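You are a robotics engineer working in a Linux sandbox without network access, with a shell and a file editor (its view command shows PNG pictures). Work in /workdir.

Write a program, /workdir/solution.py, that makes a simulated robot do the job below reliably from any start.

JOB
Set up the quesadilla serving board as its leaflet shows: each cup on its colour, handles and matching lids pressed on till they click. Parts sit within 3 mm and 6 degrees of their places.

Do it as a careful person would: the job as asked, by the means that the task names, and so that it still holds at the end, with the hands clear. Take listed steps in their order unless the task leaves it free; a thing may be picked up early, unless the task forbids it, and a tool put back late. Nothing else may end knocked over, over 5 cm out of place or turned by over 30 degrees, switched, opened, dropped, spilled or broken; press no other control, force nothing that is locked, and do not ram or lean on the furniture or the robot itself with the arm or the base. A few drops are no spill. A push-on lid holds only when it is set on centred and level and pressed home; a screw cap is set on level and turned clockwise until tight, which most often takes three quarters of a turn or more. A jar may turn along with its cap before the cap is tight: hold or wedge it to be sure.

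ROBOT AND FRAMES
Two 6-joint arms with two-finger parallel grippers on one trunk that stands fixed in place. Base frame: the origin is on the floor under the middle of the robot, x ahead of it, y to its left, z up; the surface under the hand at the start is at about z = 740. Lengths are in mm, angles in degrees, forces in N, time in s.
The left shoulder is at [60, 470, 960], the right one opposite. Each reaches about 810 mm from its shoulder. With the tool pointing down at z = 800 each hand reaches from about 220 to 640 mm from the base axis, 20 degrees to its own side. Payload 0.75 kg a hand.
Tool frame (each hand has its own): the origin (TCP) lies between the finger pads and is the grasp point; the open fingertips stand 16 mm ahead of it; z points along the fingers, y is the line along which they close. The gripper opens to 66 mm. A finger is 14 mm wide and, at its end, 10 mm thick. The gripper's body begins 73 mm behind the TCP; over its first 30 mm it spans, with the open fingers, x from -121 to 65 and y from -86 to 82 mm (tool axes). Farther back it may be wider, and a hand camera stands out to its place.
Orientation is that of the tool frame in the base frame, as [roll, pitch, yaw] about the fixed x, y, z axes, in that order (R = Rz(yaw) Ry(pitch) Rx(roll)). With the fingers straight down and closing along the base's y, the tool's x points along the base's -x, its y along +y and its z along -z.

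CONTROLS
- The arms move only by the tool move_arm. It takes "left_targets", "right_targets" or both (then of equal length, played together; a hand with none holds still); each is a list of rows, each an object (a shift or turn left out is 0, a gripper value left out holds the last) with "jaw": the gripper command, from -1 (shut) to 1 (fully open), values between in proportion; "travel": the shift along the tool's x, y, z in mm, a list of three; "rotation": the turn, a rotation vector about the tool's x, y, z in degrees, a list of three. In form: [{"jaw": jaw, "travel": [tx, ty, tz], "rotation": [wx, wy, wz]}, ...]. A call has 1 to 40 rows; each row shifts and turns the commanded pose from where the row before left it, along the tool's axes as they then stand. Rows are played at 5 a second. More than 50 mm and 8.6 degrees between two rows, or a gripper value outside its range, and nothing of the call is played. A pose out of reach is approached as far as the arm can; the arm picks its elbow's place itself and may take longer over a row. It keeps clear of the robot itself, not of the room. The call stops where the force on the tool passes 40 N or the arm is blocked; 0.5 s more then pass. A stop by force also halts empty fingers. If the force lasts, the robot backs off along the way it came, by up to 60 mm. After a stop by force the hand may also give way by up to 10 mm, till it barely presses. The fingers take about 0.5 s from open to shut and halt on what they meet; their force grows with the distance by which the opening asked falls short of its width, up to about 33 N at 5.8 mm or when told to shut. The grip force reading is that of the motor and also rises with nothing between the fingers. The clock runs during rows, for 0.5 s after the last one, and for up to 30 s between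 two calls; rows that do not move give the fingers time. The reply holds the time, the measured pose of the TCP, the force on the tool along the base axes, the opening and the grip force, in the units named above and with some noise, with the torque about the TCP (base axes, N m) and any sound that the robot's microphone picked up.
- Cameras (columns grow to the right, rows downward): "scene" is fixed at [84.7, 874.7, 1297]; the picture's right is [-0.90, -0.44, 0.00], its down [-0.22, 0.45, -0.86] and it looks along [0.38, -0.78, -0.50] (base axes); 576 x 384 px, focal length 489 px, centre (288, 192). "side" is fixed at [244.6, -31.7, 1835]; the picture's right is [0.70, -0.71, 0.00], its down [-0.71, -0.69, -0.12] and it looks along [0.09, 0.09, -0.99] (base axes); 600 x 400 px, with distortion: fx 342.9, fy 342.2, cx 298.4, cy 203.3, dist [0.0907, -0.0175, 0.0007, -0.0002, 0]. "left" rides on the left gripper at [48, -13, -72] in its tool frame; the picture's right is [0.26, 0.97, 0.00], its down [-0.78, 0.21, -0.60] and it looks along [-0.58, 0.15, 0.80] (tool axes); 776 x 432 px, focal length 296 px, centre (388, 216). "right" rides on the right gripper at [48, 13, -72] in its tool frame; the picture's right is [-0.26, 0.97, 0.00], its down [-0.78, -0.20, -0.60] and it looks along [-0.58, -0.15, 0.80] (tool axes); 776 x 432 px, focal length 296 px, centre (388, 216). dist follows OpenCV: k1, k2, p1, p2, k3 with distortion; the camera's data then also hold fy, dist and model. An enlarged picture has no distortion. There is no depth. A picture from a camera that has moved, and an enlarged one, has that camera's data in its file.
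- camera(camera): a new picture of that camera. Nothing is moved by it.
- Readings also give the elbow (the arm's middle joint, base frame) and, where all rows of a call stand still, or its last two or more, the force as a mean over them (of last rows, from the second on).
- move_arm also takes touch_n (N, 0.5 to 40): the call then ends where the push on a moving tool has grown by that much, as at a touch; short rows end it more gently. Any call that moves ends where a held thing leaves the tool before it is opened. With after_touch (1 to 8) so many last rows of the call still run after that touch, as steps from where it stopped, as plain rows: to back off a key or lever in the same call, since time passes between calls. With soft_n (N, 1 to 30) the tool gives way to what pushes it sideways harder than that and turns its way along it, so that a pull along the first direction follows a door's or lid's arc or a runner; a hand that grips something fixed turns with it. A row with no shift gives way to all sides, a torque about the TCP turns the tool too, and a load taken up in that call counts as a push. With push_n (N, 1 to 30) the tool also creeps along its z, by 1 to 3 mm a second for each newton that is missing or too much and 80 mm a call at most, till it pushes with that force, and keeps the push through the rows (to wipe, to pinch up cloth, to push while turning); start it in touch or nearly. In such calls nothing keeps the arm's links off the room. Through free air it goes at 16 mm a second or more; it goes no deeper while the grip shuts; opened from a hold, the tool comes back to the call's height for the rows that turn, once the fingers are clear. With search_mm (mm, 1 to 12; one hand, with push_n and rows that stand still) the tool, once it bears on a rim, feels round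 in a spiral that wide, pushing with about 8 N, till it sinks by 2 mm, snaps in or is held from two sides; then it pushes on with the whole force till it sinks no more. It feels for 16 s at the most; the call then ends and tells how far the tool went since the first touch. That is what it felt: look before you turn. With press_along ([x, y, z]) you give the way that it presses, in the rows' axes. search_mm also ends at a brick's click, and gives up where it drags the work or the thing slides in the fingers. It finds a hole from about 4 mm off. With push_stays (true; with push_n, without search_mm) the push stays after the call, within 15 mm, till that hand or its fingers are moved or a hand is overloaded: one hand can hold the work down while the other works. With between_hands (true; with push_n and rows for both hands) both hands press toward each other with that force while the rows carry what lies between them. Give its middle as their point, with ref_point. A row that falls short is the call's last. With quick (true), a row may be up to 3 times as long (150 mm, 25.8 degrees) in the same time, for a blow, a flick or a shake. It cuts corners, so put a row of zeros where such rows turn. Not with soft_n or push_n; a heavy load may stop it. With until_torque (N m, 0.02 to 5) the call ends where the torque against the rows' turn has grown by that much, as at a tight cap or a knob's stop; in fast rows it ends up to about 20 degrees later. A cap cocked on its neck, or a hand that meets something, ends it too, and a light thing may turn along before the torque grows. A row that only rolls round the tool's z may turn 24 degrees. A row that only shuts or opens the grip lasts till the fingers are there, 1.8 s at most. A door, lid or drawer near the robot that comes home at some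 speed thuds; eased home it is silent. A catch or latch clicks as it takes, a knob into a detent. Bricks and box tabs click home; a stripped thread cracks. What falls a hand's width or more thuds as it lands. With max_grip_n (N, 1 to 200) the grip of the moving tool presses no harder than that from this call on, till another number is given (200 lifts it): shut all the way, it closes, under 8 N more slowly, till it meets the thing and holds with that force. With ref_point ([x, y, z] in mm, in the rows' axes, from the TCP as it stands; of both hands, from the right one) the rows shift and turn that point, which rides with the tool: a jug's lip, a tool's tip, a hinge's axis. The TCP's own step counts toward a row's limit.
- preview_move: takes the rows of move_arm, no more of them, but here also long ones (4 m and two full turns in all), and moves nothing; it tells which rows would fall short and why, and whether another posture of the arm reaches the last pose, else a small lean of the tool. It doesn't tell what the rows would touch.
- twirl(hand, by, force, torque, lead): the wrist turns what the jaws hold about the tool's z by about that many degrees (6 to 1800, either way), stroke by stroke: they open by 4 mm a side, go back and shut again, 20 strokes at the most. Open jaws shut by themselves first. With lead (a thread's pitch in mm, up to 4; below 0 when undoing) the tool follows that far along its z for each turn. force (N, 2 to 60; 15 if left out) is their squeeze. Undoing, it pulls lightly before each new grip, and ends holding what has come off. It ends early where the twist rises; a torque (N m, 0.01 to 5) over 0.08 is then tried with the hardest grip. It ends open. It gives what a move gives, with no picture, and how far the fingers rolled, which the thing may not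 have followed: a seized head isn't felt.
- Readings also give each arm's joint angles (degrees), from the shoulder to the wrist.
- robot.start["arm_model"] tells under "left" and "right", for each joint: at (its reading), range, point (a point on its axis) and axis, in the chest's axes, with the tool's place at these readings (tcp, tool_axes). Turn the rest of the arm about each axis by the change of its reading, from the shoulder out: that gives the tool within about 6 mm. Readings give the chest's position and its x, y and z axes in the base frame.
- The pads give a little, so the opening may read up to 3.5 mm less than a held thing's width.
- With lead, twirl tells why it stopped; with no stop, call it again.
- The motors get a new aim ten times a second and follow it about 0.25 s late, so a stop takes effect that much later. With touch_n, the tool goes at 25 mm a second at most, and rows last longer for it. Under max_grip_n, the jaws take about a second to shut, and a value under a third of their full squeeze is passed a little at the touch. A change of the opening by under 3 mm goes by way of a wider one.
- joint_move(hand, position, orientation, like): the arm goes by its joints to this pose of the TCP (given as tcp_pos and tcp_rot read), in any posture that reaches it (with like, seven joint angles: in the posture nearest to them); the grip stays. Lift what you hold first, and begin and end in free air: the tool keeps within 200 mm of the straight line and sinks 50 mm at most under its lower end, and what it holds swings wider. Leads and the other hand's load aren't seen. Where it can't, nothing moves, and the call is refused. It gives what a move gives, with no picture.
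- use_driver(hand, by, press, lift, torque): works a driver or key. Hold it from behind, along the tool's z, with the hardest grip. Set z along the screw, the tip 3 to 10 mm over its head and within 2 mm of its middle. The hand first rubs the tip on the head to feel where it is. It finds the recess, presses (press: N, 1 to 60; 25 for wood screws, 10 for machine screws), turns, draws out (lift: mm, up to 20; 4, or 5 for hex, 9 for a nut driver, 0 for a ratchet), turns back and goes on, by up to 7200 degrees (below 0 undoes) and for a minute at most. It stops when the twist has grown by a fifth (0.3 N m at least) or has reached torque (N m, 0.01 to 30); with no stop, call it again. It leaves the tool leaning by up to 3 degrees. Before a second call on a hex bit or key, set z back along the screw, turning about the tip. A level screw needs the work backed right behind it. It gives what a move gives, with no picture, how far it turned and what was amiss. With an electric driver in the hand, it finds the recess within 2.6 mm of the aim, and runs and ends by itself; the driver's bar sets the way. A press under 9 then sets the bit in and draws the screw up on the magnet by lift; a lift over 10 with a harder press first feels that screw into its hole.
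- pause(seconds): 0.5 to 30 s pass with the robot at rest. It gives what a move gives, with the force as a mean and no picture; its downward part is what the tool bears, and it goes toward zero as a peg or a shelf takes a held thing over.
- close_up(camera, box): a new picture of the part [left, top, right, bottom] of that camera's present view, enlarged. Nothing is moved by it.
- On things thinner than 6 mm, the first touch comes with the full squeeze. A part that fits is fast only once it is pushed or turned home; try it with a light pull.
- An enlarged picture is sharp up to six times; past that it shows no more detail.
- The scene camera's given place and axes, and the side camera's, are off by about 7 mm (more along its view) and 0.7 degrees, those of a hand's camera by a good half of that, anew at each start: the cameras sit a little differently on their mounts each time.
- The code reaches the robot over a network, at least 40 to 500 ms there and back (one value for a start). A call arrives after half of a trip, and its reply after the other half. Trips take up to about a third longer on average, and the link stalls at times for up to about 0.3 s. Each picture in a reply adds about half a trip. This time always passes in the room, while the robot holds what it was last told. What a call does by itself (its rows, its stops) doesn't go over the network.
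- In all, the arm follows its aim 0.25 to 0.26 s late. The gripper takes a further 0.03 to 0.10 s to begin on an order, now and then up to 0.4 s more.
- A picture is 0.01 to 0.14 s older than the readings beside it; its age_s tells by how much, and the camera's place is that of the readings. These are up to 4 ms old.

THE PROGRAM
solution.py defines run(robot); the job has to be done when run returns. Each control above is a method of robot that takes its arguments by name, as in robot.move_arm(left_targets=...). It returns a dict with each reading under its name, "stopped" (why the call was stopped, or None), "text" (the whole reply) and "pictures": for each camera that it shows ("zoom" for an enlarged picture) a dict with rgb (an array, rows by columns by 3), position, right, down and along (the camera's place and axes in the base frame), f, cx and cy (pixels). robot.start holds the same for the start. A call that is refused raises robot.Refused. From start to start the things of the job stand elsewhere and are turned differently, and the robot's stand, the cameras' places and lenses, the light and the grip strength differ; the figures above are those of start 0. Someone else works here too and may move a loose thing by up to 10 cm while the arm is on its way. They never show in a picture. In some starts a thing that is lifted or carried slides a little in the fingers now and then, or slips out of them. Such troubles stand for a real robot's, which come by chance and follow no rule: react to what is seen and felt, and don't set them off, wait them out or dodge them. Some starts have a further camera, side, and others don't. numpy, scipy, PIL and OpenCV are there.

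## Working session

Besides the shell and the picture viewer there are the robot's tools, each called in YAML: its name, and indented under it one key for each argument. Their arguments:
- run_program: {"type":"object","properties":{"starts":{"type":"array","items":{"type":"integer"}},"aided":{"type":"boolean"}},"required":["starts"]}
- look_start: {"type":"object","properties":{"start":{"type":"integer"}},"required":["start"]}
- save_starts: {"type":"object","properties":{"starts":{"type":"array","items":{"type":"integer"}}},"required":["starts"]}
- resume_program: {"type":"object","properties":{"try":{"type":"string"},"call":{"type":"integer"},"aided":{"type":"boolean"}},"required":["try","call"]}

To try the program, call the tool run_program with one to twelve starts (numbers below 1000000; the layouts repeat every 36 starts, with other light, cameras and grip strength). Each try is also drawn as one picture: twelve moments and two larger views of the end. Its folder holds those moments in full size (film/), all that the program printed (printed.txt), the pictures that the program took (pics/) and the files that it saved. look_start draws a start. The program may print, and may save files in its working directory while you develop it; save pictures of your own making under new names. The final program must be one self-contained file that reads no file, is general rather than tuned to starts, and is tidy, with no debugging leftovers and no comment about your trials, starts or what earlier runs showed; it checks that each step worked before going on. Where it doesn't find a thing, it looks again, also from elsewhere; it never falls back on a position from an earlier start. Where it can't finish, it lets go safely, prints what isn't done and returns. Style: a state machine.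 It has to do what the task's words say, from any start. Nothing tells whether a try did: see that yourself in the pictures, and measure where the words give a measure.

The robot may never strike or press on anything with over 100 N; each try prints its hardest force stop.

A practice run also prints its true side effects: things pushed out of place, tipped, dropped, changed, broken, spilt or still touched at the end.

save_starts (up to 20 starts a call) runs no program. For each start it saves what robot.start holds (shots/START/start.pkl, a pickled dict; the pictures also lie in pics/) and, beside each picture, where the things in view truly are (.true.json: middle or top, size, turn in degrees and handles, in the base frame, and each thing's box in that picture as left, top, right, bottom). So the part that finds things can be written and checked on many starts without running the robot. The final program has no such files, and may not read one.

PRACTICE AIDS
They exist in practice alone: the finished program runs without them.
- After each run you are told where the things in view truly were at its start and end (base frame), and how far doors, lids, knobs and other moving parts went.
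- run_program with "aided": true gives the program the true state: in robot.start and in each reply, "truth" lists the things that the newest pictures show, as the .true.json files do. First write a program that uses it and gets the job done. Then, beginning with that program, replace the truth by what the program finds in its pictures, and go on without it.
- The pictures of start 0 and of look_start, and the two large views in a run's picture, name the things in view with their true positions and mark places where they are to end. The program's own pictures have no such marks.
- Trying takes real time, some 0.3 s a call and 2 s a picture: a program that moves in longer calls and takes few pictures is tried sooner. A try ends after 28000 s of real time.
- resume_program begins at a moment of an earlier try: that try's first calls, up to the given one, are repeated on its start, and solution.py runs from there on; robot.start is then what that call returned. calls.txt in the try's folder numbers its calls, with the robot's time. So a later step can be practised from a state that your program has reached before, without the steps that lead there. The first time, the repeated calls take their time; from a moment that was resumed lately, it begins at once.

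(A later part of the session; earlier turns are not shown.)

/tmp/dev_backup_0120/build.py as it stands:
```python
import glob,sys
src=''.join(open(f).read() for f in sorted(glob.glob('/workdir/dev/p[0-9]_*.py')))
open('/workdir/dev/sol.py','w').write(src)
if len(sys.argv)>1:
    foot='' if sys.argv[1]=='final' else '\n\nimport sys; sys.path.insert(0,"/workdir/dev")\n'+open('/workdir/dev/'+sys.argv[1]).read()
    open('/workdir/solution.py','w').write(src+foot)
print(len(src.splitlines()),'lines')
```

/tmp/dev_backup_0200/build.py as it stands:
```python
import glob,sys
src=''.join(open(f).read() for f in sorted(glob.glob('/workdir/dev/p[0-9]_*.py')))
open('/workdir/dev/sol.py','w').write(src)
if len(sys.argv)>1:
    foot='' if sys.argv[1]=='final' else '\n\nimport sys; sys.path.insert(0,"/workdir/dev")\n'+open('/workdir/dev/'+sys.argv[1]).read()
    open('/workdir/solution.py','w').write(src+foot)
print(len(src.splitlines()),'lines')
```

```bash
cd /workdir/dev && cat p2_shapes.py; cat x1.py; cat lg.sh; sleep 120; cat /tmp/tw0.txt
```

```text
# ---------------------------------------------------------------- the things of the job

TABLE_Z, BOARD_Z = 740.0, 764.0
SLOTS = [-112.0 + 29 * k for k in range(5)]
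WELL_U, HOLE_U, PEG_U, PEG_V = 54.0, 105.0, 143.0, 36.0
RACK_SLOTS, RACK_HOLES, RACK_HOLE_Y = (-60, -30, 0, 30, 60), (-50, 0, 50), -80
DISH_Z = 68.5
LANES = {"red": -63.0, "white": 0.0, "green": 63.0}
DARKER, YELLOWER = (-1, 0, 0), (0, 0, 1)
TINT = {"red": (0, 1, 0), "white": (0.7, -0.5, -0.5), "green": (0, -1, 0)}


def rectangle(x0, x1, y0, y1, z=0.0):
    return [(x0, y0, z), (x1, y0, z), (x1, y1, z), (x0, y1, z)]


class BoardShape(Shape):
    """The board, with its origin in the middle of its top and x toward the wells."""

    def __init__(self):
        marks = [loop(rectangle(u - 3.6, u + 3.6, -25.6, 25.6), 3, DARKER, trim=1) for u in SLOTS]
        for colour, v in LANES.items():
            marks += [circle(WELL_U, v, -9.6, 14, 3, TINT[colour]), circle(WELL_U, v, 0, 24, 4, DARKER, 0.4),
                      circle(HOLE_U, v, 0, 4.8, 2, DARKER)]
        marks.append(loop(rectangle(-160, 160, -100, 100), 6, DARKER, 0.5, trim=2))
        super().__init__([Solid(box(-160, 160, -100, 100, -24, 0), drawn=False)], marks)

    def seen_marks(self, eye):
        place, inward = self.marks[:, :3], self.marks[:, 6:9]
        at_top = place + (eye - place) * (place[:, 2:] / (place[:, 2:] - eye[2]))
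        sunk = (place[:, 2] < 0) & (np.linalg.norm((at_top - place - 14 * inward)[:, :2], axis=1) > 22.5)
        facing = ((eye - place) * inward).sum(1) < 0
        near_side = (self.marks[:, 12] == 0.5) & facing
        return self.marks[~(sunk | near_side)]


def rack_shape():
    slots = [loop(rectangle(x - 3.6, x + 3.6, -25.6, 25.6, 18), 3, DARKER, 0.6, trim=1) for x in RACK_SLOTS]
    holes = [circle(x, RACK_HOLE_Y, 18, 4.8, 2, DARKER, 0.6) for x in RACK_HOLES]
    return Shape([Solid(box(-72.4, 72.4, -96.5, 48.7, 0, 18))], slots + holes, crease=0.7)


def cup_shape(colour, whole=False):
    wall, rim = lathe([(20.2, 0), (23.4, 18), (25.2, 31.8)]), lathe([(26, 31.8), (26, 32.7), (25.1, 33.6)])
    return Shape([Solid(wall, drawn=whole), Solid(rim)], [circle(0, 0, 33.6, 22.8, 2, weight=0.7)], TINT[colour], 0.8)


def lid_shape(colour):
    return Shape([Solid(lathe([(26.7, 5), (26.7, 8.1), (26, 8.8)])), Solid(lathe([(7.4, 8.8), (7.4, 21.6)], 16), 1.5),
                  Solid(lathe([(8.3, 21.6), (8.3, 23.5), (7.3, 24.5)], 16), 1.5)], contrast=TINT[colour], crease=0.3)


def rounded(x, z, radius, count=5):
    """A quarter circle that rounds the corner at (x, z)."""
    return [(x - radius + radius * np.cos(a), z - radius + radius * np.sin(a)) for a in np.linspace(0, np.pi / 2, count)]


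def handle_shape():
    bar = np.vstack([box(-49.7 + 6.9 - y, 49.7 - 6.9 + y, -y, y, 32.3 - z, 32.3 + z) for y, z in rounded(6.9, 5.8, 3.5, 3)])
    posts = [Solid(lathe([(7.9, 0), (7.9, 26.5)], 16, x)) for x in (-PEG_V, PEG_V)]
    return Shape([Solid(bar)] + posts, contrast=DARKER, crease=0)


def divider_shape():
    plate = [(side * x, z) for side in (1, -1) for x, z in rounded(41, 45.8, 8) + [(41, 12)]]
    return Shape([Solid(slab(plate, 5.8)), Solid(box(-25, 25, -2.9, 2.9, 0, 12))], crease=0.7)


def spoon_shape():
    dish = [np.insert(ring(k, 24)[:, :2] * (11.2, 16.1) + (0, DISH_Z), 1, y, axis=1)
            for k, y in ((1, -2.45), (0.945, -0.2), (0.66, 1.8), (0.35, 2.75))]
    return Shape([Solid(lathe([(3.9, 0), (3.9, 55.6)], 12), 2.5), Solid(np.vstack(dish), 1.2)], crease=0.1)


def quesadilla_shape():
    arc, inner = (ring(1, 32)[:17, :2] * size for size in ((52.3, 51.7), (51.6, 50.3)))
    seams = [np.r_[np.insert(a + t * (b - a), 1, side * 4.6), np.insert(unit(b - a), 1, 0), 0, -side, 0, YELLOWER, 1]
             for side in (1, -1) for a, b in zip(arc, arc[1:]) for t in (1 / 6, 3 / 6, 5 / 6)]
    layers = [Solid(slab(inner.clip((-99, 0.6)), 9.1), 0.7)] + [Solid(slab(arc, 2.8) + (0, y, 0)) for y in (-5.95, 5.95)]
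    return Shape(layers, [np.array(seams)], [YELLOWER, (0, 0, 0), (0, 0, 0)], crease=0)


FINGER_WEDGE = np.array([(x, y, 16.0) for x in (8.2, -1.7) for y in (0.1, 1.95)]
                        + [(x, y, -36.4) for x in (18.65, -20.7) for y in (5.4, 25.0)])
FINGER_ROOT = np.array([(x, y, z) for x, z, y0, y1 in ((18, -36, 5, 25), (-21, -36, 5, 25), (25, -46, 6, 30),
                                                       (28, -58, 6, 32), (25, -75, 6, 34), (-32, -60, 6, 32),
                                                       (-32, -75, 6, 34)) for y in (y0, y1)], float)
FINGERTIP = np.array([3.3, 0.0, 16.0])
FINGER = [Solid(box(-3.7, 10.3, 0, 10, -4, 16)), Solid(FINGER_WEDGE), Solid(FINGER_ROOT)]
HAND_BODY = [Solid(box(*sides), drawn=False) for sides in ((-122, -30, -28, 28, -140, -92), (-32, 32, -86, 86, -115, -73),
                                                           (30, 66, -32, 32, -105, -68), (-45, 45, -45, 45, -230, -110))]


@functools.lru_cache(maxsize=None)
def fingers(opening, drawn=False):
    return Shape([Solid((piece + (0, opening / 2, 0)) * (1, side, 1), 1.0, drawn and piece is FINGER_WEDGE)
                  for side in (1, -1) for piece in (FINGER_WEDGE, FINGER_ROOT)], contrast=DARKER, crease=0)


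class Kind:
    """A sort of part. Its origin is the middle of its foot, and x is its long axis. It is gripped across y
    at grip_z, where it is so wide, with the jaws open by spare more; it enters its seat by depth. Its turns leave it
    looking the same. A spoon has none, since its hollow faces one way, but it can be gripped from two sides."""

    def __init__(self, name, shape, colour=None, width=0.0, grip_z=0.0, spare=0.0, squeeze=0.0, depth=0.0, round_=False):
        self.name, self.shape, self.colour, self.round = name, shape, colour, round_
        self.whole = cup_shape(colour, True) if name == "cup" else shape
        self.title, self.clicks = f"{colour} {name}" if round_ else name, name in ("handle", "lid")
        self.width, self.grip_z, self.spare, self.squeeze, self.depth = width, grip_z, spare, squeeze, depth
        self.height = shape.corners[:, 2].max()
        self.turns = range(0, 360, 15) if round_ else (0,) if name == "spoon" else (0, 180)
        self.sides = (0, 180) if name == "spoon" else (0,)
        signs = (1,) if round_ or name == "spoon" else (-1, 1)
        self.leans = [0] + [sign * lean for lean in (8, 16, 24, 32, 40, 48, 52, 56) for sign in signs]
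        self.asides = {"handle": (0, 18, -18, 36, -36), "quesadilla": (0, 22, -22)}.get(name, (0,))


BOARD = Kind("board", BoardShape())
RACK = Kind("rack", rack_shape(), "grey")
HANDLE = Kind("handle", handle_shape(), "black", 14, 33, 18, 200, 10)
DIVIDER = Kind("divider", divider_shape(), None, 6, 35, 12, 200, 12)
SPOON = Kind("spoon", spoon_shape(), None, 7, 46, 24, 22, 16)
QUESADILLA = Kind("quesadilla", quesadilla_shape(), "orange", 15, 44, 10, 15, 34)
CUPS = {c: Kind("cup", cup_shape(c), c, 52, 26, 14, 20, 9, True) for c in LANES}
LIDS = {c: Kind("lid", lid_shape(c), c, 16, 19, 18, 200, 5, True) for c in LANES}
RACK_SEATS = [(DIVIDER, flat(x, 0, 6, 90)) for x in RACK_SLOTS] + [(SPOON, flat(x, RACK_HOLE_Y, 4)) for x in RACK_HOLES]
LEAFLET_STEPS = [
    [(HANDLE, flat(u, 0, 0, 90)) for u in (-PEG_U, PEG_U)],
    [(DIVIDER, flat(u, 0, -12, 90)) for u in SLOTS],
    [(CUPS[c], flat(WELL_U, v, -9)) for c, v in LANES.items()],
    [(LIDS[c], flat(WELL_U, v, 19.5)) for c, v in LANES.items()],
    [(SPOON, flat(HOLE_U, v, -16)) for v in LANES.values()],
    [(QUESADILLA, flat(u + 14.5, 0, 0, 90)) for u in SLOTS[:4]],
]


class Thing:
    """Something in the room. If it stands in a carrier (the board, the rack or a hand), it moves with that.
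    While it is missing, its haunts are the seats that it may be in; if it was dropped, it may have fallen anyhow."""

    def __init__(self, kind, local=None, carrier=None):
        self.kind, self.local, self.carrier = kind, local, carrier
        self.haunts, self.dropped, self.fallen = [], False, False

    @property
    def located(self):
        return self.local is not None and (self.carrier is None or self.carrier.located)

    @property
    def T(self):
        return self.carrier.T @ self.local if self.carrier else self.local

    @property
    def corners(self):
        return apply(self.T, self.kind.shape.corners)

    def put(self, T, carrier=None):
        self.carrier, self.local = carrier, inv(carrier.T) @ T if carrier else T


class Seat(Thing):
    """A place for a part, which it enters by depth. One that belongs to no step of the leaflet is a stop on the way."""

    def __init__(self, kind, local, carrier, depth=0.0, step=None):
        super().__init__(kind, local, carrier)
        self.depth, self.step = depth, step
        self.part, self.tries, self.searches, self.attempts = None, 0, 0, []
import rec, devlog
def run(robot):
    robot=rec.Recorder(robot); say=devlog.hook(globals(),robot); J=Job(robot); J.run(); print(robot.n,'calls',round(robot.t))
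#!/bin/bash
# lg.sh RUN [from to]: short log, or the full log between two call numbers
d=$(ls -d /workdir/runs/$1* /tmp/mock/$1 2>/dev/null|head -1)
if [ -z "$2" ]; then grep -e '=====' -e 'play push' -e '!!' -e 'RELEASE' -e heard -e 'out of reach' -e checked -e shown -e 'spot' $d/log.txt | sed -e 's/ | stopped in row . (.* hand)//' -e 's/play push_n=/P/' -e 's/ search_mm=/s/' -e 's/ grip [0-9.]*//' -e 's/the \(left\|right\) went:/went/' -e 's/  */ /g' | cut -c1-170
else awk -v a=$2 -v b=$3 '$1>=a && $1<=b' $d/log.txt | sed 's/  */ /g' | cut -c1-220; fi
1 0  Dl8/0>b Sr32/3 Sl0/0>b Sr32/3 Sl0/0>b Sr32/3 8s
0 0  Hr40/10>bw36 Sl24/2 Sl8/1 Sl0/0 Ql40/10>bw36 23s
2 0  Dl-16/1>b Sr32/3 Sl0/0>b Sr32/3 Sl0/0>b Sr32/3 Ql16/0>b Qr24/11w12 28s
4 0  Sl24/2 Sl8/1 Sl0/0 Ql-24/15w36 18s
5 0  Sl32/3 Sl16/1 Sl8/1 7s
3 0  Dl8/1>b Sr32/2 Sl0/0>b Sr32/3 Sl0/0>b Sr32/3 Ql0/0>b Qr-24/9 Ql-24/17w36 60s
6 0  Sl24/2>b Sr8/0 Sl32/3 Sl24/2 Qr24/2>b Ql40/4>b 26s
7 0  Sl16/1 Sl8/0 Sl0/0 4s
8 0  Cl48/11 Sl32/3 Sl24/2 Sl8/1 Ql-24/17w48 17s
9 0  Cr48/12 Sl16/1>b Sr16/1 Sl32/3 Sl16/1 Ql52/14>bw36 18s
10 0  Hr40/10w12 Sr32/2 Sr40/5 Sl40/7 9s
11 0  Sl40/6 Sl24/2 Sl16/1 Ql24/11w24 Ql-24/12w24 20s
13 0  Sl32/5 Sl24/3 Sl24/2 Ql24/10w24 Ql-24/15w36 27s
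12 0  Dl-16/1>b Sr32/3 Sl0/0>b Sr32/3 Sl0/0>b Sr32/4 Ql8/0>b Qr48/11>tw36 Ql40/15>bw48 60s
14 0  Hl40/11w36 Dl-16/1>b Dl-16/1>b Ll52/14 Sl0/1 Sl0/1 Sl0/1 Ql8/1>b Ql8/0>b 23s
16 0  Sl24/2>b Sr0/0 Sl32/3 Sl24/2 3s
17 0  Sl32/4 Sl24/2 Sl16/1 Ql-24/10w12 8s
15 0  Hr16/1>b Hl40/11w36 Sl40/7 Sl32/3 Sl24/2 Ql24/14w36 Ql48/11>bw36 17s
18 0  Hr0/0>b Sr40/6 Sl40/6 Sl32/3 Ql24/13w36 Qr40/10>bw36 25s
19 0  Hr48/13w24 Dl-16/3>b Dl-16/3>b Dl-16/3>b Sr24/2 Sr40/4 Sl0/0>b Sr24/2 Ql24/1>b Ql16/1>b Ql16/1>b Qr40/5>t 27s
21 0  Hr40/11w36 Cl48/9 Sl32/3 Sl16/2 Sl8/1 6s
20 0  Hr-32/5>bw12 Hr40/8>bw24 Sr32/2 Sr40/6 Sl40/7 Qr48/8>b 16s
22 0  Sl40/7 Sl32/3 Sl24/2 Ql32/3>b 7s
24 0  Hr40/7>b Hr40/16>baw24 Sl32/3 Sl16/2 Sl8/1 Ql48/17>bw48 16s
23 0  Hl-32/10w36 Cr52/13 Sl24/2 Sl16/1 Sl8/1 Ql-24/11w12 19s
26 0  Hl48/16w36 Dl-16/1>b Sr32/4 Sl0/0>b Sr32/4 Sl0/0>b Sr32/4 Ql-24/13w24 18s
27 0  Hl32/9w36 Sl24/2>b Sr0/0 Sl32/3 Sl24/2 Ql40/4>b 10s
28 0  Hl48/14w24 Sl32/3 Sl16/1 Sl8/1 Ql-24/11w24 12s
29 0  Hl40/9>bw12 Dl8/0>b Sr32/3 Sl0/0>b Sr32/4 Sl0/0>b Sr32/4 12s
30 0  Hl40/14w48 Sl24/3>b Sr8/0 Sl32/4 Sl24/3 6s
25 0  Hl32/17>ba Hl52/25>bw48 Cr52/12 Cr48/15 Sl16/1>b Sr32/3 Sl32/3 Sl16/1 Ql24/9w12 Ql-24/16w36 65s
31 0  Sl40/6 Sl32/3 Sl16/1 Ql40/7>bw24 8s
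32 0  Hr40/13>bw48 Hl40/20w48 Sl24/2>b Sr8/0 Sl32/3 Sl24/2 Ql24/10w12 19s
33 0  Hr16/1>b Hr40/7>bw12 Sr40/6 Sl40/6 Sl32/3 Ql40/13>bw48 17s
34 0  Sl40/6 Sl32/3 Sl24/2 Ql-24/14w36 9s
```

```bash
cd /workdir/dev && pkill -f tw2.py; python build.py x1.py; df -h /workdir /tmp | tail -2; free -m
```

```text
2264 lines
/dev/vda        252G   23G   59G  29% /
/dev/vda        252G   23G   59G  29% /
               total        used        free      shared  buff/cache   available
Mem:            3987         437        3356          13         488        3549
Swap:              0           0           0
```

run_program:
  starts: [169,97,55,127,53,54,56,57]

```text
start 169: the program ran to its end; ended at 1412 s after 820 calls; force stops 0; side effects: none; picture: runs/037_start169/film.png
truly, at the start (base frame, mm): serving board middle [453.0, 72.0, 757.0], turned -87.0 degrees; divider middle [447.0, 395.0, 769.0], turned -90.0 degrees; divider middle [447.0, 365.0, 769.0], turned -90.0 degrees; divider middle [447.0, 335.0, 769.0], turned -90.0 degrees; divider middle [447.0, 305.0, 769.0], turned -90.0 degrees; divider middle [447.0, 275.0, 769.0], turned -90.0 degrees; dip spoon middle [367.0, 385.0, 786.0], turned -90.0 degrees; dip spoon middle [367.0, 335.0, 786.0], turned -90.0 degrees; dip spoon middle [367.0, 285.0, 786.0], turned -90.0 degrees; toasted quesadilla middle [699.0, 351.0, 766.0], turned 8.0 degrees; toasted quesadilla middle [503.0, 439.0, 766.0], turned -92.0 degrees; toasted quesadilla middle [605.0, 312.0, 770.0], turned -93.0 degrees; toasted quesadilla middle [612.0, 184.0, 766.0], turned 0.0 degrees; salsa cup middle [709.0, -140.0, 757.0], turned 171.0 degrees; sour cream cup middle [625.0, -40.0, 757.0], turned 75.0 degrees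; guacamole cup middle [604.0, -296.0, 757.0], turned 12.0 degrees
truly, at the end (base frame, mm): serving board middle [452.0, 70.0, 757.0], turned -87.0 degrees; divider middle [451.0, 95.0, 775.0], turned -87.0 degrees; divider middle [450.0, 124.0, 775.0], turned -87.0 degrees; divider middle [448.0, 152.0, 775.0], turned -87.0 degrees; divider middle [447.0, 182.0, 775.0], turned -87.0 degrees; divider middle [452.0, 66.0, 775.0], turned -87.0 degrees; dip spoon middle [394.0, -37.0, 790.0], turned -86.0 degrees; dip spoon middle [457.0, -35.0, 790.0], turned -87.0 degrees; dip spoon middle [520.0, -32.0, 790.0], turned -89.0 degrees; toasted quesadilla middle [446.0, 166.0, 790.0], turned 93.0 degrees; toasted quesadilla middle [451.0, 80.0, 790.0], turned -87.0 degrees; toasted quesadilla middle [449.0, 110.0, 790.0], turned -87.0 degrees; toasted quesadilla middle [448.0, 139.0, 790.0], turned 93.0 degrees; salsa cup middle [390.0, 14.0, 772.0], turned 128.0 degrees; sour cream cup middle [454.0, 17.0, 772.0], turned 50.0 degrees; guacamole cup middle [517.0, 19.0, 772.0], turned 58.0 degrees
326 GRASP: the right arm did not get there: stopped in row 6 (right hand): the held thing left the tool; the commanded pose is now the measured one
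455 GRASP: the fingers missed the red lid
626 INSERT: the spoon does not go down into its place
820 820 calls 1099

start 97: the program ran to its end; ended at 1693 s after 947 calls; force stops 0; side effects: none; picture: runs/037_start97/film.png
truly, at the start (base frame, mm): serving board middle [453.0, 72.0, 757.0], turned -87.0 degrees; divider middle [447.0, 395.0, 769.0], turned -90.0 degrees; divider middle [447.0, 365.0, 769.0], turned -90.0 degrees; divider middle [447.0, 335.0, 769.0], turned -90.0 degrees; divider middle [447.0, 305.0, 769.0], turned -90.0 degrees; divider middle [447.0, 275.0, 769.0], turned -90.0 degrees; dip spoon middle [367.0, 385.0, 786.0], turned -90.0 degrees; dip spoon middle [367.0, 335.0, 786.0], turned -90.0 degrees; dip spoon middle [367.0, 285.0, 786.0], turned -90.0 degrees; toasted quesadilla middle [699.0, 351.0, 766.0], turned 8.0 degrees; toasted quesadilla middle [503.0, 439.0, 766.0], turned -92.0 degrees; toasted quesadilla middle [605.0, 312.0, 770.0], turned -93.0 degrees; toasted quesadilla middle [612.0, 184.0, 766.0], turned 0.0 degrees; salsa cup middle [709.0, -140.0, 757.0], turned 171.0 degrees; sour cream cup middle [625.0, -40.0, 757.0], turned 75.0 degrees; guacamole cup middle [604.0, -296.0, 757.0], turned 12.0 degrees
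truly, at the end (base frame, mm): serving board middle [453.0, 72.0, 757.0], turned -87.0 degrees; divider middle [451.0, 97.0, 775.0], turned -87.0 degrees; divider middle [451.0, 126.0, 775.0], turned -87.0 degrees; divider middle [449.0, 154.0, 775.0], turned -87.0 degrees; divider middle [448.0, 184.0, 775.0], turned -87.0 degrees; divider middle [454.0, 68.0, 775.0], turned -87.0 degrees; dip spoon middle [395.0, -36.0, 790.0], turned -87.0 degrees; dip spoon middle [459.0, -33.0, 790.0], turned -87.0 degrees; dip spoon middle [522.0, -30.0, 790.0], turned -88.0 degrees; toasted quesadilla middle [447.0, 169.0, 790.0], turned -87.0 degrees; toasted quesadilla middle [453.0, 82.0, 790.0], turned -87.0 degrees; toasted quesadilla middle [450.0, 111.0, 790.0], turned -87.0 degrees; toasted quesadilla middle [451.0, 140.0, 790.0], turned -87.0 degrees; salsa cup middle [393.0, 15.0, 772.0], turned 128.0 degrees; sour cream cup middle [456.0, 19.0, 772.0], turned 45.0 degrees; guacamole cup middle [519.0, 22.0, 772.0], turned 75.0 degrees
649 GRASP: the left arm did not get there: stopped in row 6 (left hand): the held thing left the tool; the commanded pose is now the measured one
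809 INSERT: the quesadilla does not go down into its place
840 INSERT: the quesadilla does not go down into its place
871 INSERT: the quesadilla does not go down into its place
947 947 calls 1333

start 55: the program ran to its end; ended at 2135 s after 1083 calls; force stops 0; side effects: none; picture: runs/037_start55/film.png
truly, at the start (base frame, mm): serving board middle [434.0, -129.0, 757.0], turned -90.0 degrees; divider middle [447.0, 195.0, 769.0], turned -90.0 degrees; divider middle [447.0, 165.0, 769.0], turned -90.0 degrees; divider middle [447.0, 135.0, 769.0], turned -90.0 degrees; divider middle [447.0, 105.0, 769.0], turned -90.0 degrees; divider middle [447.0, 75.0, 769.0], turned -90.0 degrees; dip spoon middle [367.0, 185.0, 786.0], turned -90.0 degrees; dip spoon middle [367.0, 135.0, 786.0], turned -90.0 degrees; dip spoon middle [367.0, 85.0, 786.0], turned -90.0 degrees; toasted quesadilla middle [606.0, 196.0, 770.0], turned -90.0 degrees; toasted quesadilla middle [520.0, 189.0, 766.0], turned 1.0 degrees; toasted quesadilla middle [317.0, 149.0, 766.0], turned -10.0 degrees; toasted quesadilla middle [628.0, -86.0, 766.0], turned 95.0 degrees; salsa cup middle [667.0, -326.0, 757.0], turned 107.0 degrees; sour cream cup middle [390.0, -419.0, 757.0], turned 18.0 degrees; guacamole cup middle [353.0, -507.0, 757.0], turned 27.0 degrees
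truly, at the end (base frame, mm): serving board middle [432.0, -131.0, 757.0], turned -90.0 degrees; divider middle [432.0, -136.0, 775.0], turned 90.0 degrees; divider middle [431.0, -107.0, 775.0], turned 90.0 degrees; divider middle [432.0, -77.0, 775.0], turned 90.0 degrees; divider middle [431.0, -19.0, 775.0], turned -90.0 degrees; divider middle [432.0, -48.0, 775.0], turned -90.0 degrees; dip spoon middle [369.0, -237.0, 790.0], turned -91.0 degrees; dip spoon middle [431.0, -236.0, 790.0], turned -90.0 degrees; dip spoon middle [494.0, -236.0, 790.0], turned -90.0 degrees; toasted quesadilla middle [432.0, -35.0, 790.0], turned 90.0 degrees; toasted quesadilla middle [433.0, -122.0, 790.0], turned -90.0 degrees; toasted quesadilla middle [432.0, -93.0, 790.0], turned -90.0 degrees; toasted quesadilla middle [429.0, -63.0, 790.0], turned -90.0 degrees; salsa cup middle [369.0, -184.0, 772.0], turned -161.0 degrees; sour cream cup middle [432.0, -185.0, 772.0], turned -42.0 degrees; guacamole cup middle [495.0, -185.0, 772.0], turned 56.0 degrees
308 INSERT: the divider does not go down into its place
565 INSERT: the spoon does not go down into its place
699 INSERT: the spoon does not go down into its place
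1083 1083 calls 1578

start 127: the program ran to its end; ended at 1935 s after 1034 calls; force stops 0; side effects: none; picture: runs/037_start127/film.png
truly, at the start (base frame, mm): serving board middle [434.0, -129.0, 757.0], turned -90.0 degrees; divider middle [447.0, 195.0, 769.0], turned -90.0 degrees; divider middle [447.0, 165.0, 769.0], turned -90.0 degrees; divider middle [447.0, 135.0, 769.0], turned -90.0 degrees; divider middle [447.0, 105.0, 769.0], turned -90.0 degrees; divider middle [447.0, 75.0, 769.0], turned -90.0 degrees; dip spoon middle [367.0, 185.0, 786.0], turned -90.0 degrees; dip spoon middle [367.0, 135.0, 786.0], turned -90.0 degrees; dip spoon middle [367.0, 85.0, 786.0], turned -90.0 degrees; toasted quesadilla middle [606.0, 196.0, 770.0], turned -90.0 degrees; toasted quesadilla middle [520.0, 189.0, 766.0], turned 1.0 degrees; toasted quesadilla middle [317.0, 149.0, 766.0], turned -10.0 degrees; toasted quesadilla middle [628.0, -86.0, 766.0], turned 95.0 degrees; salsa cup middle [667.0, -326.0, 757.0], turned 107.0 degrees; sour cream cup middle [390.0, -419.0, 757.0], turned 18.0 degrees; guacamole cup middle [353.0, -507.0, 757.0], turned 27.0 degrees
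truly, at the end (base frame, mm): serving board middle [431.0, -133.0, 757.0], turned -89.0 degrees; divider middle [430.0, -138.0, 775.0], turned 91.0 degrees; divider middle [430.0, -108.0, 775.0], turned 91.0 degrees; divider middle [430.0, -79.0, 775.0], turned 91.0 degrees; divider middle [429.0, -21.0, 775.0], turned -89.0 degrees; divider middle [430.0, -50.0, 775.0], turned -89.0 degrees; dip spoon middle [369.0, -240.0, 790.0], turned -90.0 degrees; dip spoon middle [432.0, -239.0, 790.0], turned -91.0 degrees; dip spoon middle [495.0, -238.0, 790.0], turned -90.0 degrees; toasted quesadilla middle [428.0, -36.0, 790.0], turned 90.0 degrees; toasted quesadilla middle [431.0, -122.0, 790.0], turned -89.0 degrees; toasted quesadilla middle [430.0, -94.0, 790.0], turned -89.0 degrees; toasted quesadilla middle [430.0, -65.0, 790.0], turned 91.0 degrees; salsa cup middle [368.0, -188.0, 772.0], turned 63.0 degrees; sour cream cup middle [432.0, -187.0, 772.0], turned -40.0 degrees; guacamole cup middle [496.0, -186.0, 772.0], turned 58.0 degrees
516 INSERT: the spoon does not go down into its place
854 ALIGN: the quesadilla seems to have moved in the fingers
908 ALIGN: the quesadilla seems to have moved in the fingers
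963 ALIGN: the quesadilla seems to have moved in the fingers
1034 1034 calls 1461

start 53: the program ran to its end; ended at 1283 s after 703 calls; force stops 0; side effects: none; picture: runs/037_start53/film.png
truly, at the start (base frame, mm): serving board middle [376.0, 32.0, 757.0], turned -88.0 degrees; divider middle [391.0, 361.0, 769.0], turned -84.0 degrees; divider middle [394.0, 331.0, 769.0], turned -84.0 degrees; divider middle [397.0, 301.0, 769.0], turned -84.0 degrees; divider middle [400.0, 271.0, 769.0], turned -84.0 degrees; divider middle [403.0, 241.0, 769.0], turned -84.0 degrees; dip spoon middle [312.0, 343.0, 786.0], turned -84.0 degrees; dip spoon middle [317.0, 293.0, 786.0], turned -84.0 degrees; dip spoon middle [322.0, 243.0, 786.0], turned -84.0 degrees; toasted quesadilla middle [525.0, 342.0, 770.0], turned -94.0 degrees; toasted quesadilla middle [658.0, 328.0, 766.0], turned -151.0 degrees; toasted quesadilla middle [521.0, 274.0, 770.0], turned -94.0 degrees; toasted quesadilla middle [582.0, 72.0, 766.0], turned -174.0 degrees; salsa cup middle [594.0, -352.0, 757.0], turned -109.0 degrees; sour cream cup middle [435.0, -218.0, 757.0], turned 6.0 degrees; guacamole cup middle [509.0, -301.0, 757.0], turned -124.0 degrees
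truly, at the end (base frame, mm): serving board middle [377.0, 32.0, 757.0], turned -88.0 degrees; divider middle [373.0, 143.0, 775.0], turned -88.0 degrees; divider middle [377.0, 27.0, 775.0], turned -88.0 degrees; divider middle [376.0, 56.0, 775.0], turned -88.0 degrees; divider middle [375.0, 85.0, 775.0], turned -88.0 degrees; divider middle [374.0, 114.0, 775.0], turned -88.0 degrees; dip spoon middle [443.0, -71.0, 790.0], turned -89.0 degrees; dip spoon middle [318.0, -76.0, 790.0], turned -89.0 degrees; dip spoon middle [380.0, -73.0, 790.0], turned -88.0 degrees; toasted quesadilla middle [374.0, 41.0, 790.0], turned -88.0 degrees; toasted quesadilla middle [373.0, 101.0, 790.0], turned -88.0 degrees; toasted quesadilla middle [375.0, 72.0, 790.0], turned -87.0 degrees; toasted quesadilla middle [372.0, 130.0, 790.0], turned -87.0 degrees; salsa cup middle [316.0, -24.0, 772.0], turned -92.0 degrees; sour cream cup middle [379.0, -21.0, 772.0], turned -21.0 degrees; guacamole cup middle [442.0, -19.0, 772.0], turned -47.0 degrees
428 INSERT: the spoon does not go down into its place
703 703 calls 1040

start 54: the program ran to its end; ended at 1232 s after 719 calls; force stops 0; side effects: none; picture: runs/037_start54/film.png
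truly, at the start (base frame, mm): serving board middle [389.0, -28.0, 757.0], turned -89.0 degrees; divider middle [398.0, 292.0, 769.0], turned -91.0 degrees; divider middle [397.0, 262.0, 769.0], turned -91.0 degrees; divider middle [397.0, 232.0, 769.0], turned -91.0 degrees; divider middle [396.0, 202.0, 769.0], turned -91.0 degrees; divider middle [395.0, 172.0, 769.0], turned -91.0 degrees; dip spoon middle [317.0, 283.0, 786.0], turned -91.0 degrees; dip spoon middle [317.0, 233.0, 786.0], turned -91.0 degrees; dip spoon middle [316.0, 183.0, 786.0], turned -91.0 degrees; toasted quesadilla middle [646.0, 178.0, 766.0], turned 175.0 degrees; toasted quesadilla middle [558.0, 90.0, 766.0], turned 13.0 degrees; toasted quesadilla middle [563.0, 228.0, 770.0], turned -87.0 degrees; toasted quesadilla middle [618.0, -92.0, 766.0], turned 17.0 degrees; salsa cup middle [367.0, -331.0, 757.0], turned -175.0 degrees; sour cream cup middle [608.0, -429.0, 757.0], turned -23.0 degrees; guacamole cup middle [395.0, -250.0, 757.0], turned 68.0 degrees
truly, at the end (base frame, mm): serving board middle [389.0, -28.0, 757.0], turned -89.0 degrees; divider middle [390.0, -32.0, 775.0], turned 91.0 degrees; divider middle [388.0, 55.0, 775.0], turned -89.0 degrees; divider middle [388.0, 83.0, 775.0], turned -89.0 degrees; divider middle [388.0, 25.0, 775.0], turned -89.0 degrees; divider middle [389.0, -3.0, 775.0], turned -89.0 degrees; dip spoon middle [391.0, -134.0, 790.0], turned -88.0 degrees; dip spoon middle [329.0, -135.0, 790.0], turned -89.0 degrees; dip spoon middle [454.0, -131.0, 790.0], turned -92.0 degrees; toasted quesadilla middle [385.0, 70.0, 790.0], turned -89.0 degrees; toasted quesadilla middle [387.0, 11.0, 790.0], turned 91.0 degrees; toasted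 quesadilla middle [388.0, -18.0, 790.0], turned -89.0 degrees; toasted quesadilla middle [386.0, 41.0, 790.0], turned -88.0 degrees; salsa cup middle [328.0, -82.0, 772.0], turned -144.0 degrees; sour cream cup middle [391.0, -82.0, 772.0], turned 23.0 degrees; guacamole cup middle [453.0, -81.0, 772.0], turned 25.0 degrees
719 719 calls 987

start 56: the program ran to its end; ended at 1876 s after 831 calls; force stops 0; side effects: none; picture: runs/037_start56/film.png
truly, at the start (base frame, mm): serving board middle [400.0, -73.0, 757.0], turned -94.0 degrees; divider middle [397.0, 245.0, 769.0], turned -90.0 degrees; divider middle [397.0, 215.0, 769.0], turned -90.0 degrees; divider middle [397.0, 185.0, 769.0], turned -90.0 degrees; divider middle [397.0, 155.0, 769.0], turned -90.0 degrees; divider middle [397.0, 125.0, 769.0], turned -90.0 degrees; dip spoon middle [317.0, 235.0, 786.0], turned -90.0 degrees; dip spoon middle [317.0, 185.0, 786.0], turned -90.0 degrees; dip spoon middle [317.0, 135.0, 786.0], turned -90.0 degrees; toasted quesadilla middle [573.0, 239.0, 770.0], turned -94.0 degrees; toasted quesadilla middle [353.0, 284.0, 766.0], turned -82.0 degrees; toasted quesadilla middle [567.0, 172.0, 770.0], turned -94.0 degrees; toasted quesadilla middle [585.0, 33.0, 766.0], turned -42.0 degrees; salsa cup middle [465.0, -314.0, 757.0], turned -110.0 degrees; sour cream cup middle [328.0, -441.0, 757.0], turned 162.0 degrees; guacamole cup middle [367.0, -286.0, 757.0], turned -91.0 degrees
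truly, at the end (base frame, mm): serving board middle [401.0, -73.0, 757.0], turned -94.0 degrees; divider middle [401.0, -77.0, 775.0], turned 86.0 degrees; divider middle [403.0, -48.0, 775.0], turned 86.0 degrees; divider middle [405.0, -19.0, 775.0], turned 86.0 degrees; divider middle [407.0, 10.0, 775.0], turned -94.0 degrees; divider middle [409.0, 39.0, 775.0], turned -94.0 degrees; dip spoon middle [331.0, -173.0, 790.0], turned -94.0 degrees; dip spoon middle [393.0, -178.0, 790.0], turned -93.0 degrees; dip spoon middle [456.0, -182.0, 790.0], turned -94.0 degrees; toasted quesadilla middle [402.0, -62.0, 790.0], turned 86.0 degrees; toasted quesadilla middle [404.0, -32.0, 790.0], turned 86.0 degrees; toasted quesadilla middle [404.0, -5.0, 790.0], turned -94.0 degrees; toasted quesadilla middle [407.0, 25.0, 790.0], turned 86.0 degrees; salsa cup middle [335.0, -121.0, 772.0], turned -70.0 degrees; sour cream cup middle [398.0, -126.0, 772.0], turned 113.0 degrees; guacamole cup middle [460.0, -130.0, 772.0], turned -63.0 degrees
831 831 calls 1329

start 57: the program ran to its end; ended at 1167 s after 716 calls; force stops 0; side effects: none; picture: runs/037_start57/film.png
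truly, at the start (base frame, mm): serving board middle [397.0, 72.0, 757.0], turned -90.0 degrees; divider middle [382.0, 408.0, 769.0], turned -89.0 degrees; divider middle [382.0, 378.0, 769.0], turned -89.0 degrees; divider middle [383.0, 348.0, 769.0], turned -89.0 degrees; divider middle [383.0, 318.0, 769.0], turned -89.0 degrees; divider middle [384.0, 288.0, 769.0], turned -89.0 degrees; dip spoon middle [302.0, 396.0, 786.0], turned -89.0 degrees; dip spoon middle [303.0, 346.0, 786.0], turned -89.0 degrees; dip spoon middle [304.0, 296.0, 786.0], turned -89.0 degrees; toasted quesadilla middle [552.0, 380.0, 770.0], turned -96.0 degrees; toasted quesadilla middle [548.0, 346.0, 770.0], turned -96.0 degrees; toasted quesadilla middle [545.0, 312.0, 770.0], turned -96.0 degrees; toasted quesadilla middle [588.0, 175.0, 766.0], turned -61.0 degrees; salsa cup middle [587.0, 0.0, 757.0], turned -35.0 degrees; sour cream cup middle [615.0, -315.0, 757.0], turned -152.0 degrees; guacamole cup middle [402.0, -182.0, 757.0], turned 132.0 degrees
truly, at the end (base frame, mm): serving board middle [397.0, 72.0, 757.0], turned -90.0 degrees; divider middle [396.0, 183.0, 775.0], turned -90.0 degrees; divider middle [397.0, 154.0, 775.0], turned -90.0 degrees; divider middle [397.0, 67.0, 775.0], turned -90.0 degrees; divider middle [397.0, 96.0, 775.0], turned -90.0 degrees; divider middle [397.0, 125.0, 775.0], turned -90.0 degrees; dip spoon middle [461.0, -32.0, 790.0], turned -89.0 degrees; dip spoon middle [335.0, -34.0, 790.0], turned -89.0 degrees; dip spoon middle [398.0, -33.0, 790.0], turned -89.0 degrees; toasted quesadilla middle [396.0, 111.0, 790.0], turned -90.0 degrees; toasted quesadilla middle [397.0, 140.0, 790.0], turned -90.0 degrees; toasted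 quesadilla middle [397.0, 82.0, 790.0], turned -90.0 degrees; toasted quesadilla middle [395.0, 170.0, 790.0], turned 91.0 degrees; salsa cup middle [334.0, 18.0, 772.0], turned 24.0 degrees; sour cream cup middle [397.0, 19.0, 772.0], turned -122.0 degrees; guacamole cup middle [460.0, 20.0, 772.0], turned 56.0 degrees
716 716 calls 930
```

```bash
ls /workdir/runs/037_start55 | head -20; grep -l "truly" -r /workdir/runs/037_start55 --include=*.txt | head; cd /workdir/dev; grep -l "truly" *.py; for s in 169 97 55 127 53 54 56 57; do echo == $s; grep -c -i -e "snap" -e click /workdir/runs/037_start$s/log.txt; done; sed -n 1,60p x1.py; sed -n 1,80p devlog.py
```

```text
calls.txt
dbg
film
film.png
log.txt
pics
printed.txt
rec.pkl
snaps.pkl
solution.py
p7_job.py
sol.py
== 169
5
== 97
5
== 55
5
== 127
5
== 53
5
== 54
5
== 56
5
== 57
5
import rec, devlog
def run(robot):
    robot=rec.Recorder(robot); say=devlog.hook(globals(),robot); J=Job(robot); J.run(); print(robot.n,'calls',round(robot.t))
"dev only: logging hooks, applied to the solution's globals"
import numpy as np, cv2, os, dbg, types, time, builtins, pickle
np.set_printoptions(suppress=True,precision=1,linewidth=220,floatmode='fixed')
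def hook(g,robot,pics=True):
    S=types.SimpleNamespace(**g); Arm,World,Job=g['Arm'],g['World'],g['Job']
    os.makedirs('dbg',exist_ok=True); log=open('log.txt','w'); st={'quiet':0}
    def say(*a): print(robot.n,*a,file=log,flush=True)
    def pr(*a): say('!!',*a); builtins.print(robot.n,*a)
    g['say']=say; g['print']=pr
    follow=Arm.follow
    def f(s,poses,*a,**k):
        try: return follow(s,poses,*a,**k)
        finally:
            T=s.tool; W=poses[-1]
            say('move',s.hand[0],len(poses),W[:3,3],'err',T[:3,3]-W[:3,3],'%.1f'%S.norm(S.rotvec(T@S.inv(W))),'Fz',s.reply[s.hand+'_contact_force'][2],'op',s.opening,sound(s.reply))
    Arm.follow=f
    def sound(r):
        t=[l for l in r['text'].split('\n') if not l.startswith(('left_','right_','time_s','chest')) and l.strip() and 'joints allow' not in l]
        return ' | '.join(t).replace('; the commanded pose is now the measured one','').replace('tool went since the first touch','went').replace('it sank and bears again, or is held from two sides','sank')[:300]
    play=Arm.play
    def p(s,rows,**k):
        r=play(s,rows,**k)
        if k: say('play',' '.join('%s=%s'%(a,b) for a,b in k.items() if a!='press_along'),s.tool[:3,3],'op',s.opening,'grip',s.reply[s.hand+'_grip_force'],'F',np.array(s.reply[s.hand+'_contact_force']),sound(s.reply))
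        return r
    Arm.play=p
    fit=World.fit; cnt=[0]
    def w(s,views,thing,T,sigma,*a,**k):
        st['infit']=1; r=fit(s,views,thing,T,sigma,*a,**k); st['infit']=0
        if st['quiet']: return r
        cnt[0]+=1
        say('fit',cnt[0],thing.kind.title,'sup %.2f seen %.0f share %.2f'%(r.support,r.seen,r.share),'d',S.offset(T,r.T),'at',r.T[:3,3])
        if pics:
            im=np.hstack([dbg.draw(S,v,[(s.shape(thing),r.T,s.blockers(thing,r.T))]+([(S.fingers(round(thing.carrier.opening),True),views[0].tool)] if v is not views[0] and isinstance(thing.carrier,Arm) else [])) for v in views[:2]]); cv2.putText(im,'%d #%d %s %.2f'%(robot.n,cnt[0],thing.kind.title,r.support),(5,425),0,.6,(0,255,0),2)
            cv2.imwrite('dbg/%03d.jpg'%cnt[0],im)
        return r
    World.fit=w
    track=g['track']
    def tr(views,shape,T,sigma,*a,**k):
        r=track(views,shape,T,sigma,*a,**k)
        if isinstance(shape,S.Group) and st['state']=='PASS_ON' and not st.get('infit'):
            cnt[0]+=1; say('both',cnt[0],'sup %.2f seen %.0f'%(r.support,r.seen),S.offset(T,r.T)); cv2.imwrite('dbg/%03d.jpg'%cnt[0],dbg.draw(S,views[0],[(shape,r.T,[])]))
        elif len(shape.corners)==len(S.fingers(10,True).corners): say('fingers sup %.2f seen %.0f'%(r.support,r.seen),S.offset(T,r.T))
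        return r
    g['track']=tr
    spot=World.spot
    def sp(s,views,plan,thing,*a):
        st['quiet']+=1
        try: r=spot(s,views,plan,thing,*a)
        finally: st['quiet']-=1
        say('spot',thing.kind.title,' '.join('%.2f(%d,%d,%d)'%(m,T[0,3],T[1,3],S.yaw_of(T)) for m,T in r[:7])); return r
    World.spot=sp
    spf=World.spot_fallen
    def sf(s,views,plan,thing):
        st['quiet']+=1
        try: r=spf(s,views,plan,thing)
        finally: st['quiet']-=1
        T=getattr(robot,'truth',None) or []; T=T['things'] if isinstance(T,dict) else T
        say('spot_fallen',thing.kind.title,' '.join('%.2f%s lean %d'%(m,S.apply(T,thing.kind.shape.middle),S.lean_of(T)) for m,T in r[:3]),'TRUE',[(t['name'][:5],t['centre'],t['tilt']) for t in T if thing.kind.name in t['name']]); return r
    World.spot_fallen=sf
    look=Arm.look; snaps=open('snaps.pkl','wb')
    def lk(s):
        v=look(s); J=st.get('job')
        if J:
            W=J.world; allt=[W.board,W.rack]+W.parts
            pickle.dump(dict(n=robot.n,hand=s.hand,frame=v.frame,tool=v.tool,op=s.opening,state=st['state'],part=allt.index(J.part) if J.part else -1,truth=getattr(robot,'truth',None),cal=(s.calibration.values,s.calibration.mount),
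              things=[(t.kind.title,t.T.copy() if t.located else None,'table' if t.carrier is None else 'hand' if isinstance(t.carrier,Arm) else t.carrier.kind.name) for t in allt]),snaps); snaps.flush()
        return v
    Arm.look=lk
    known={}
    def true_offset(seat):
        T=getattr(robot,'truth',None); T=T['things'] if isinstance(T,dict) else T or []
        for t in T:
            if t['name']=='serving board': known['B']=S.flat(*t['centre'][:2],764,t['yaw'])
        if 'B' not in known or not seat.located: return ''
        B=known['B']; B=B if abs((S.yaw_of(B)-S.yaw_of(seat.carrier.T)+180)%360-180)<90 else B@S.turn(2,180)
        B=S.flat(*B[:3,3],S.yaw_of(B)); P=B@seat.local@S.shift(z=seat.kind.height/2)
        c=[t for t in T if seat.kind.name in t['name'] and S.norm(np.array(t['centre'])-P[:3,3])<25]
        return 'TRUE %s yaw %.0f tilt %s'%(S.apply(S.inv(P),c[0]['centre']),(c[0]['yaw']-S.yaw_of(B)+90)%180-90,c[0]['tilt']) if c else ''
    step=Job.step
    def stp(s,state):
```

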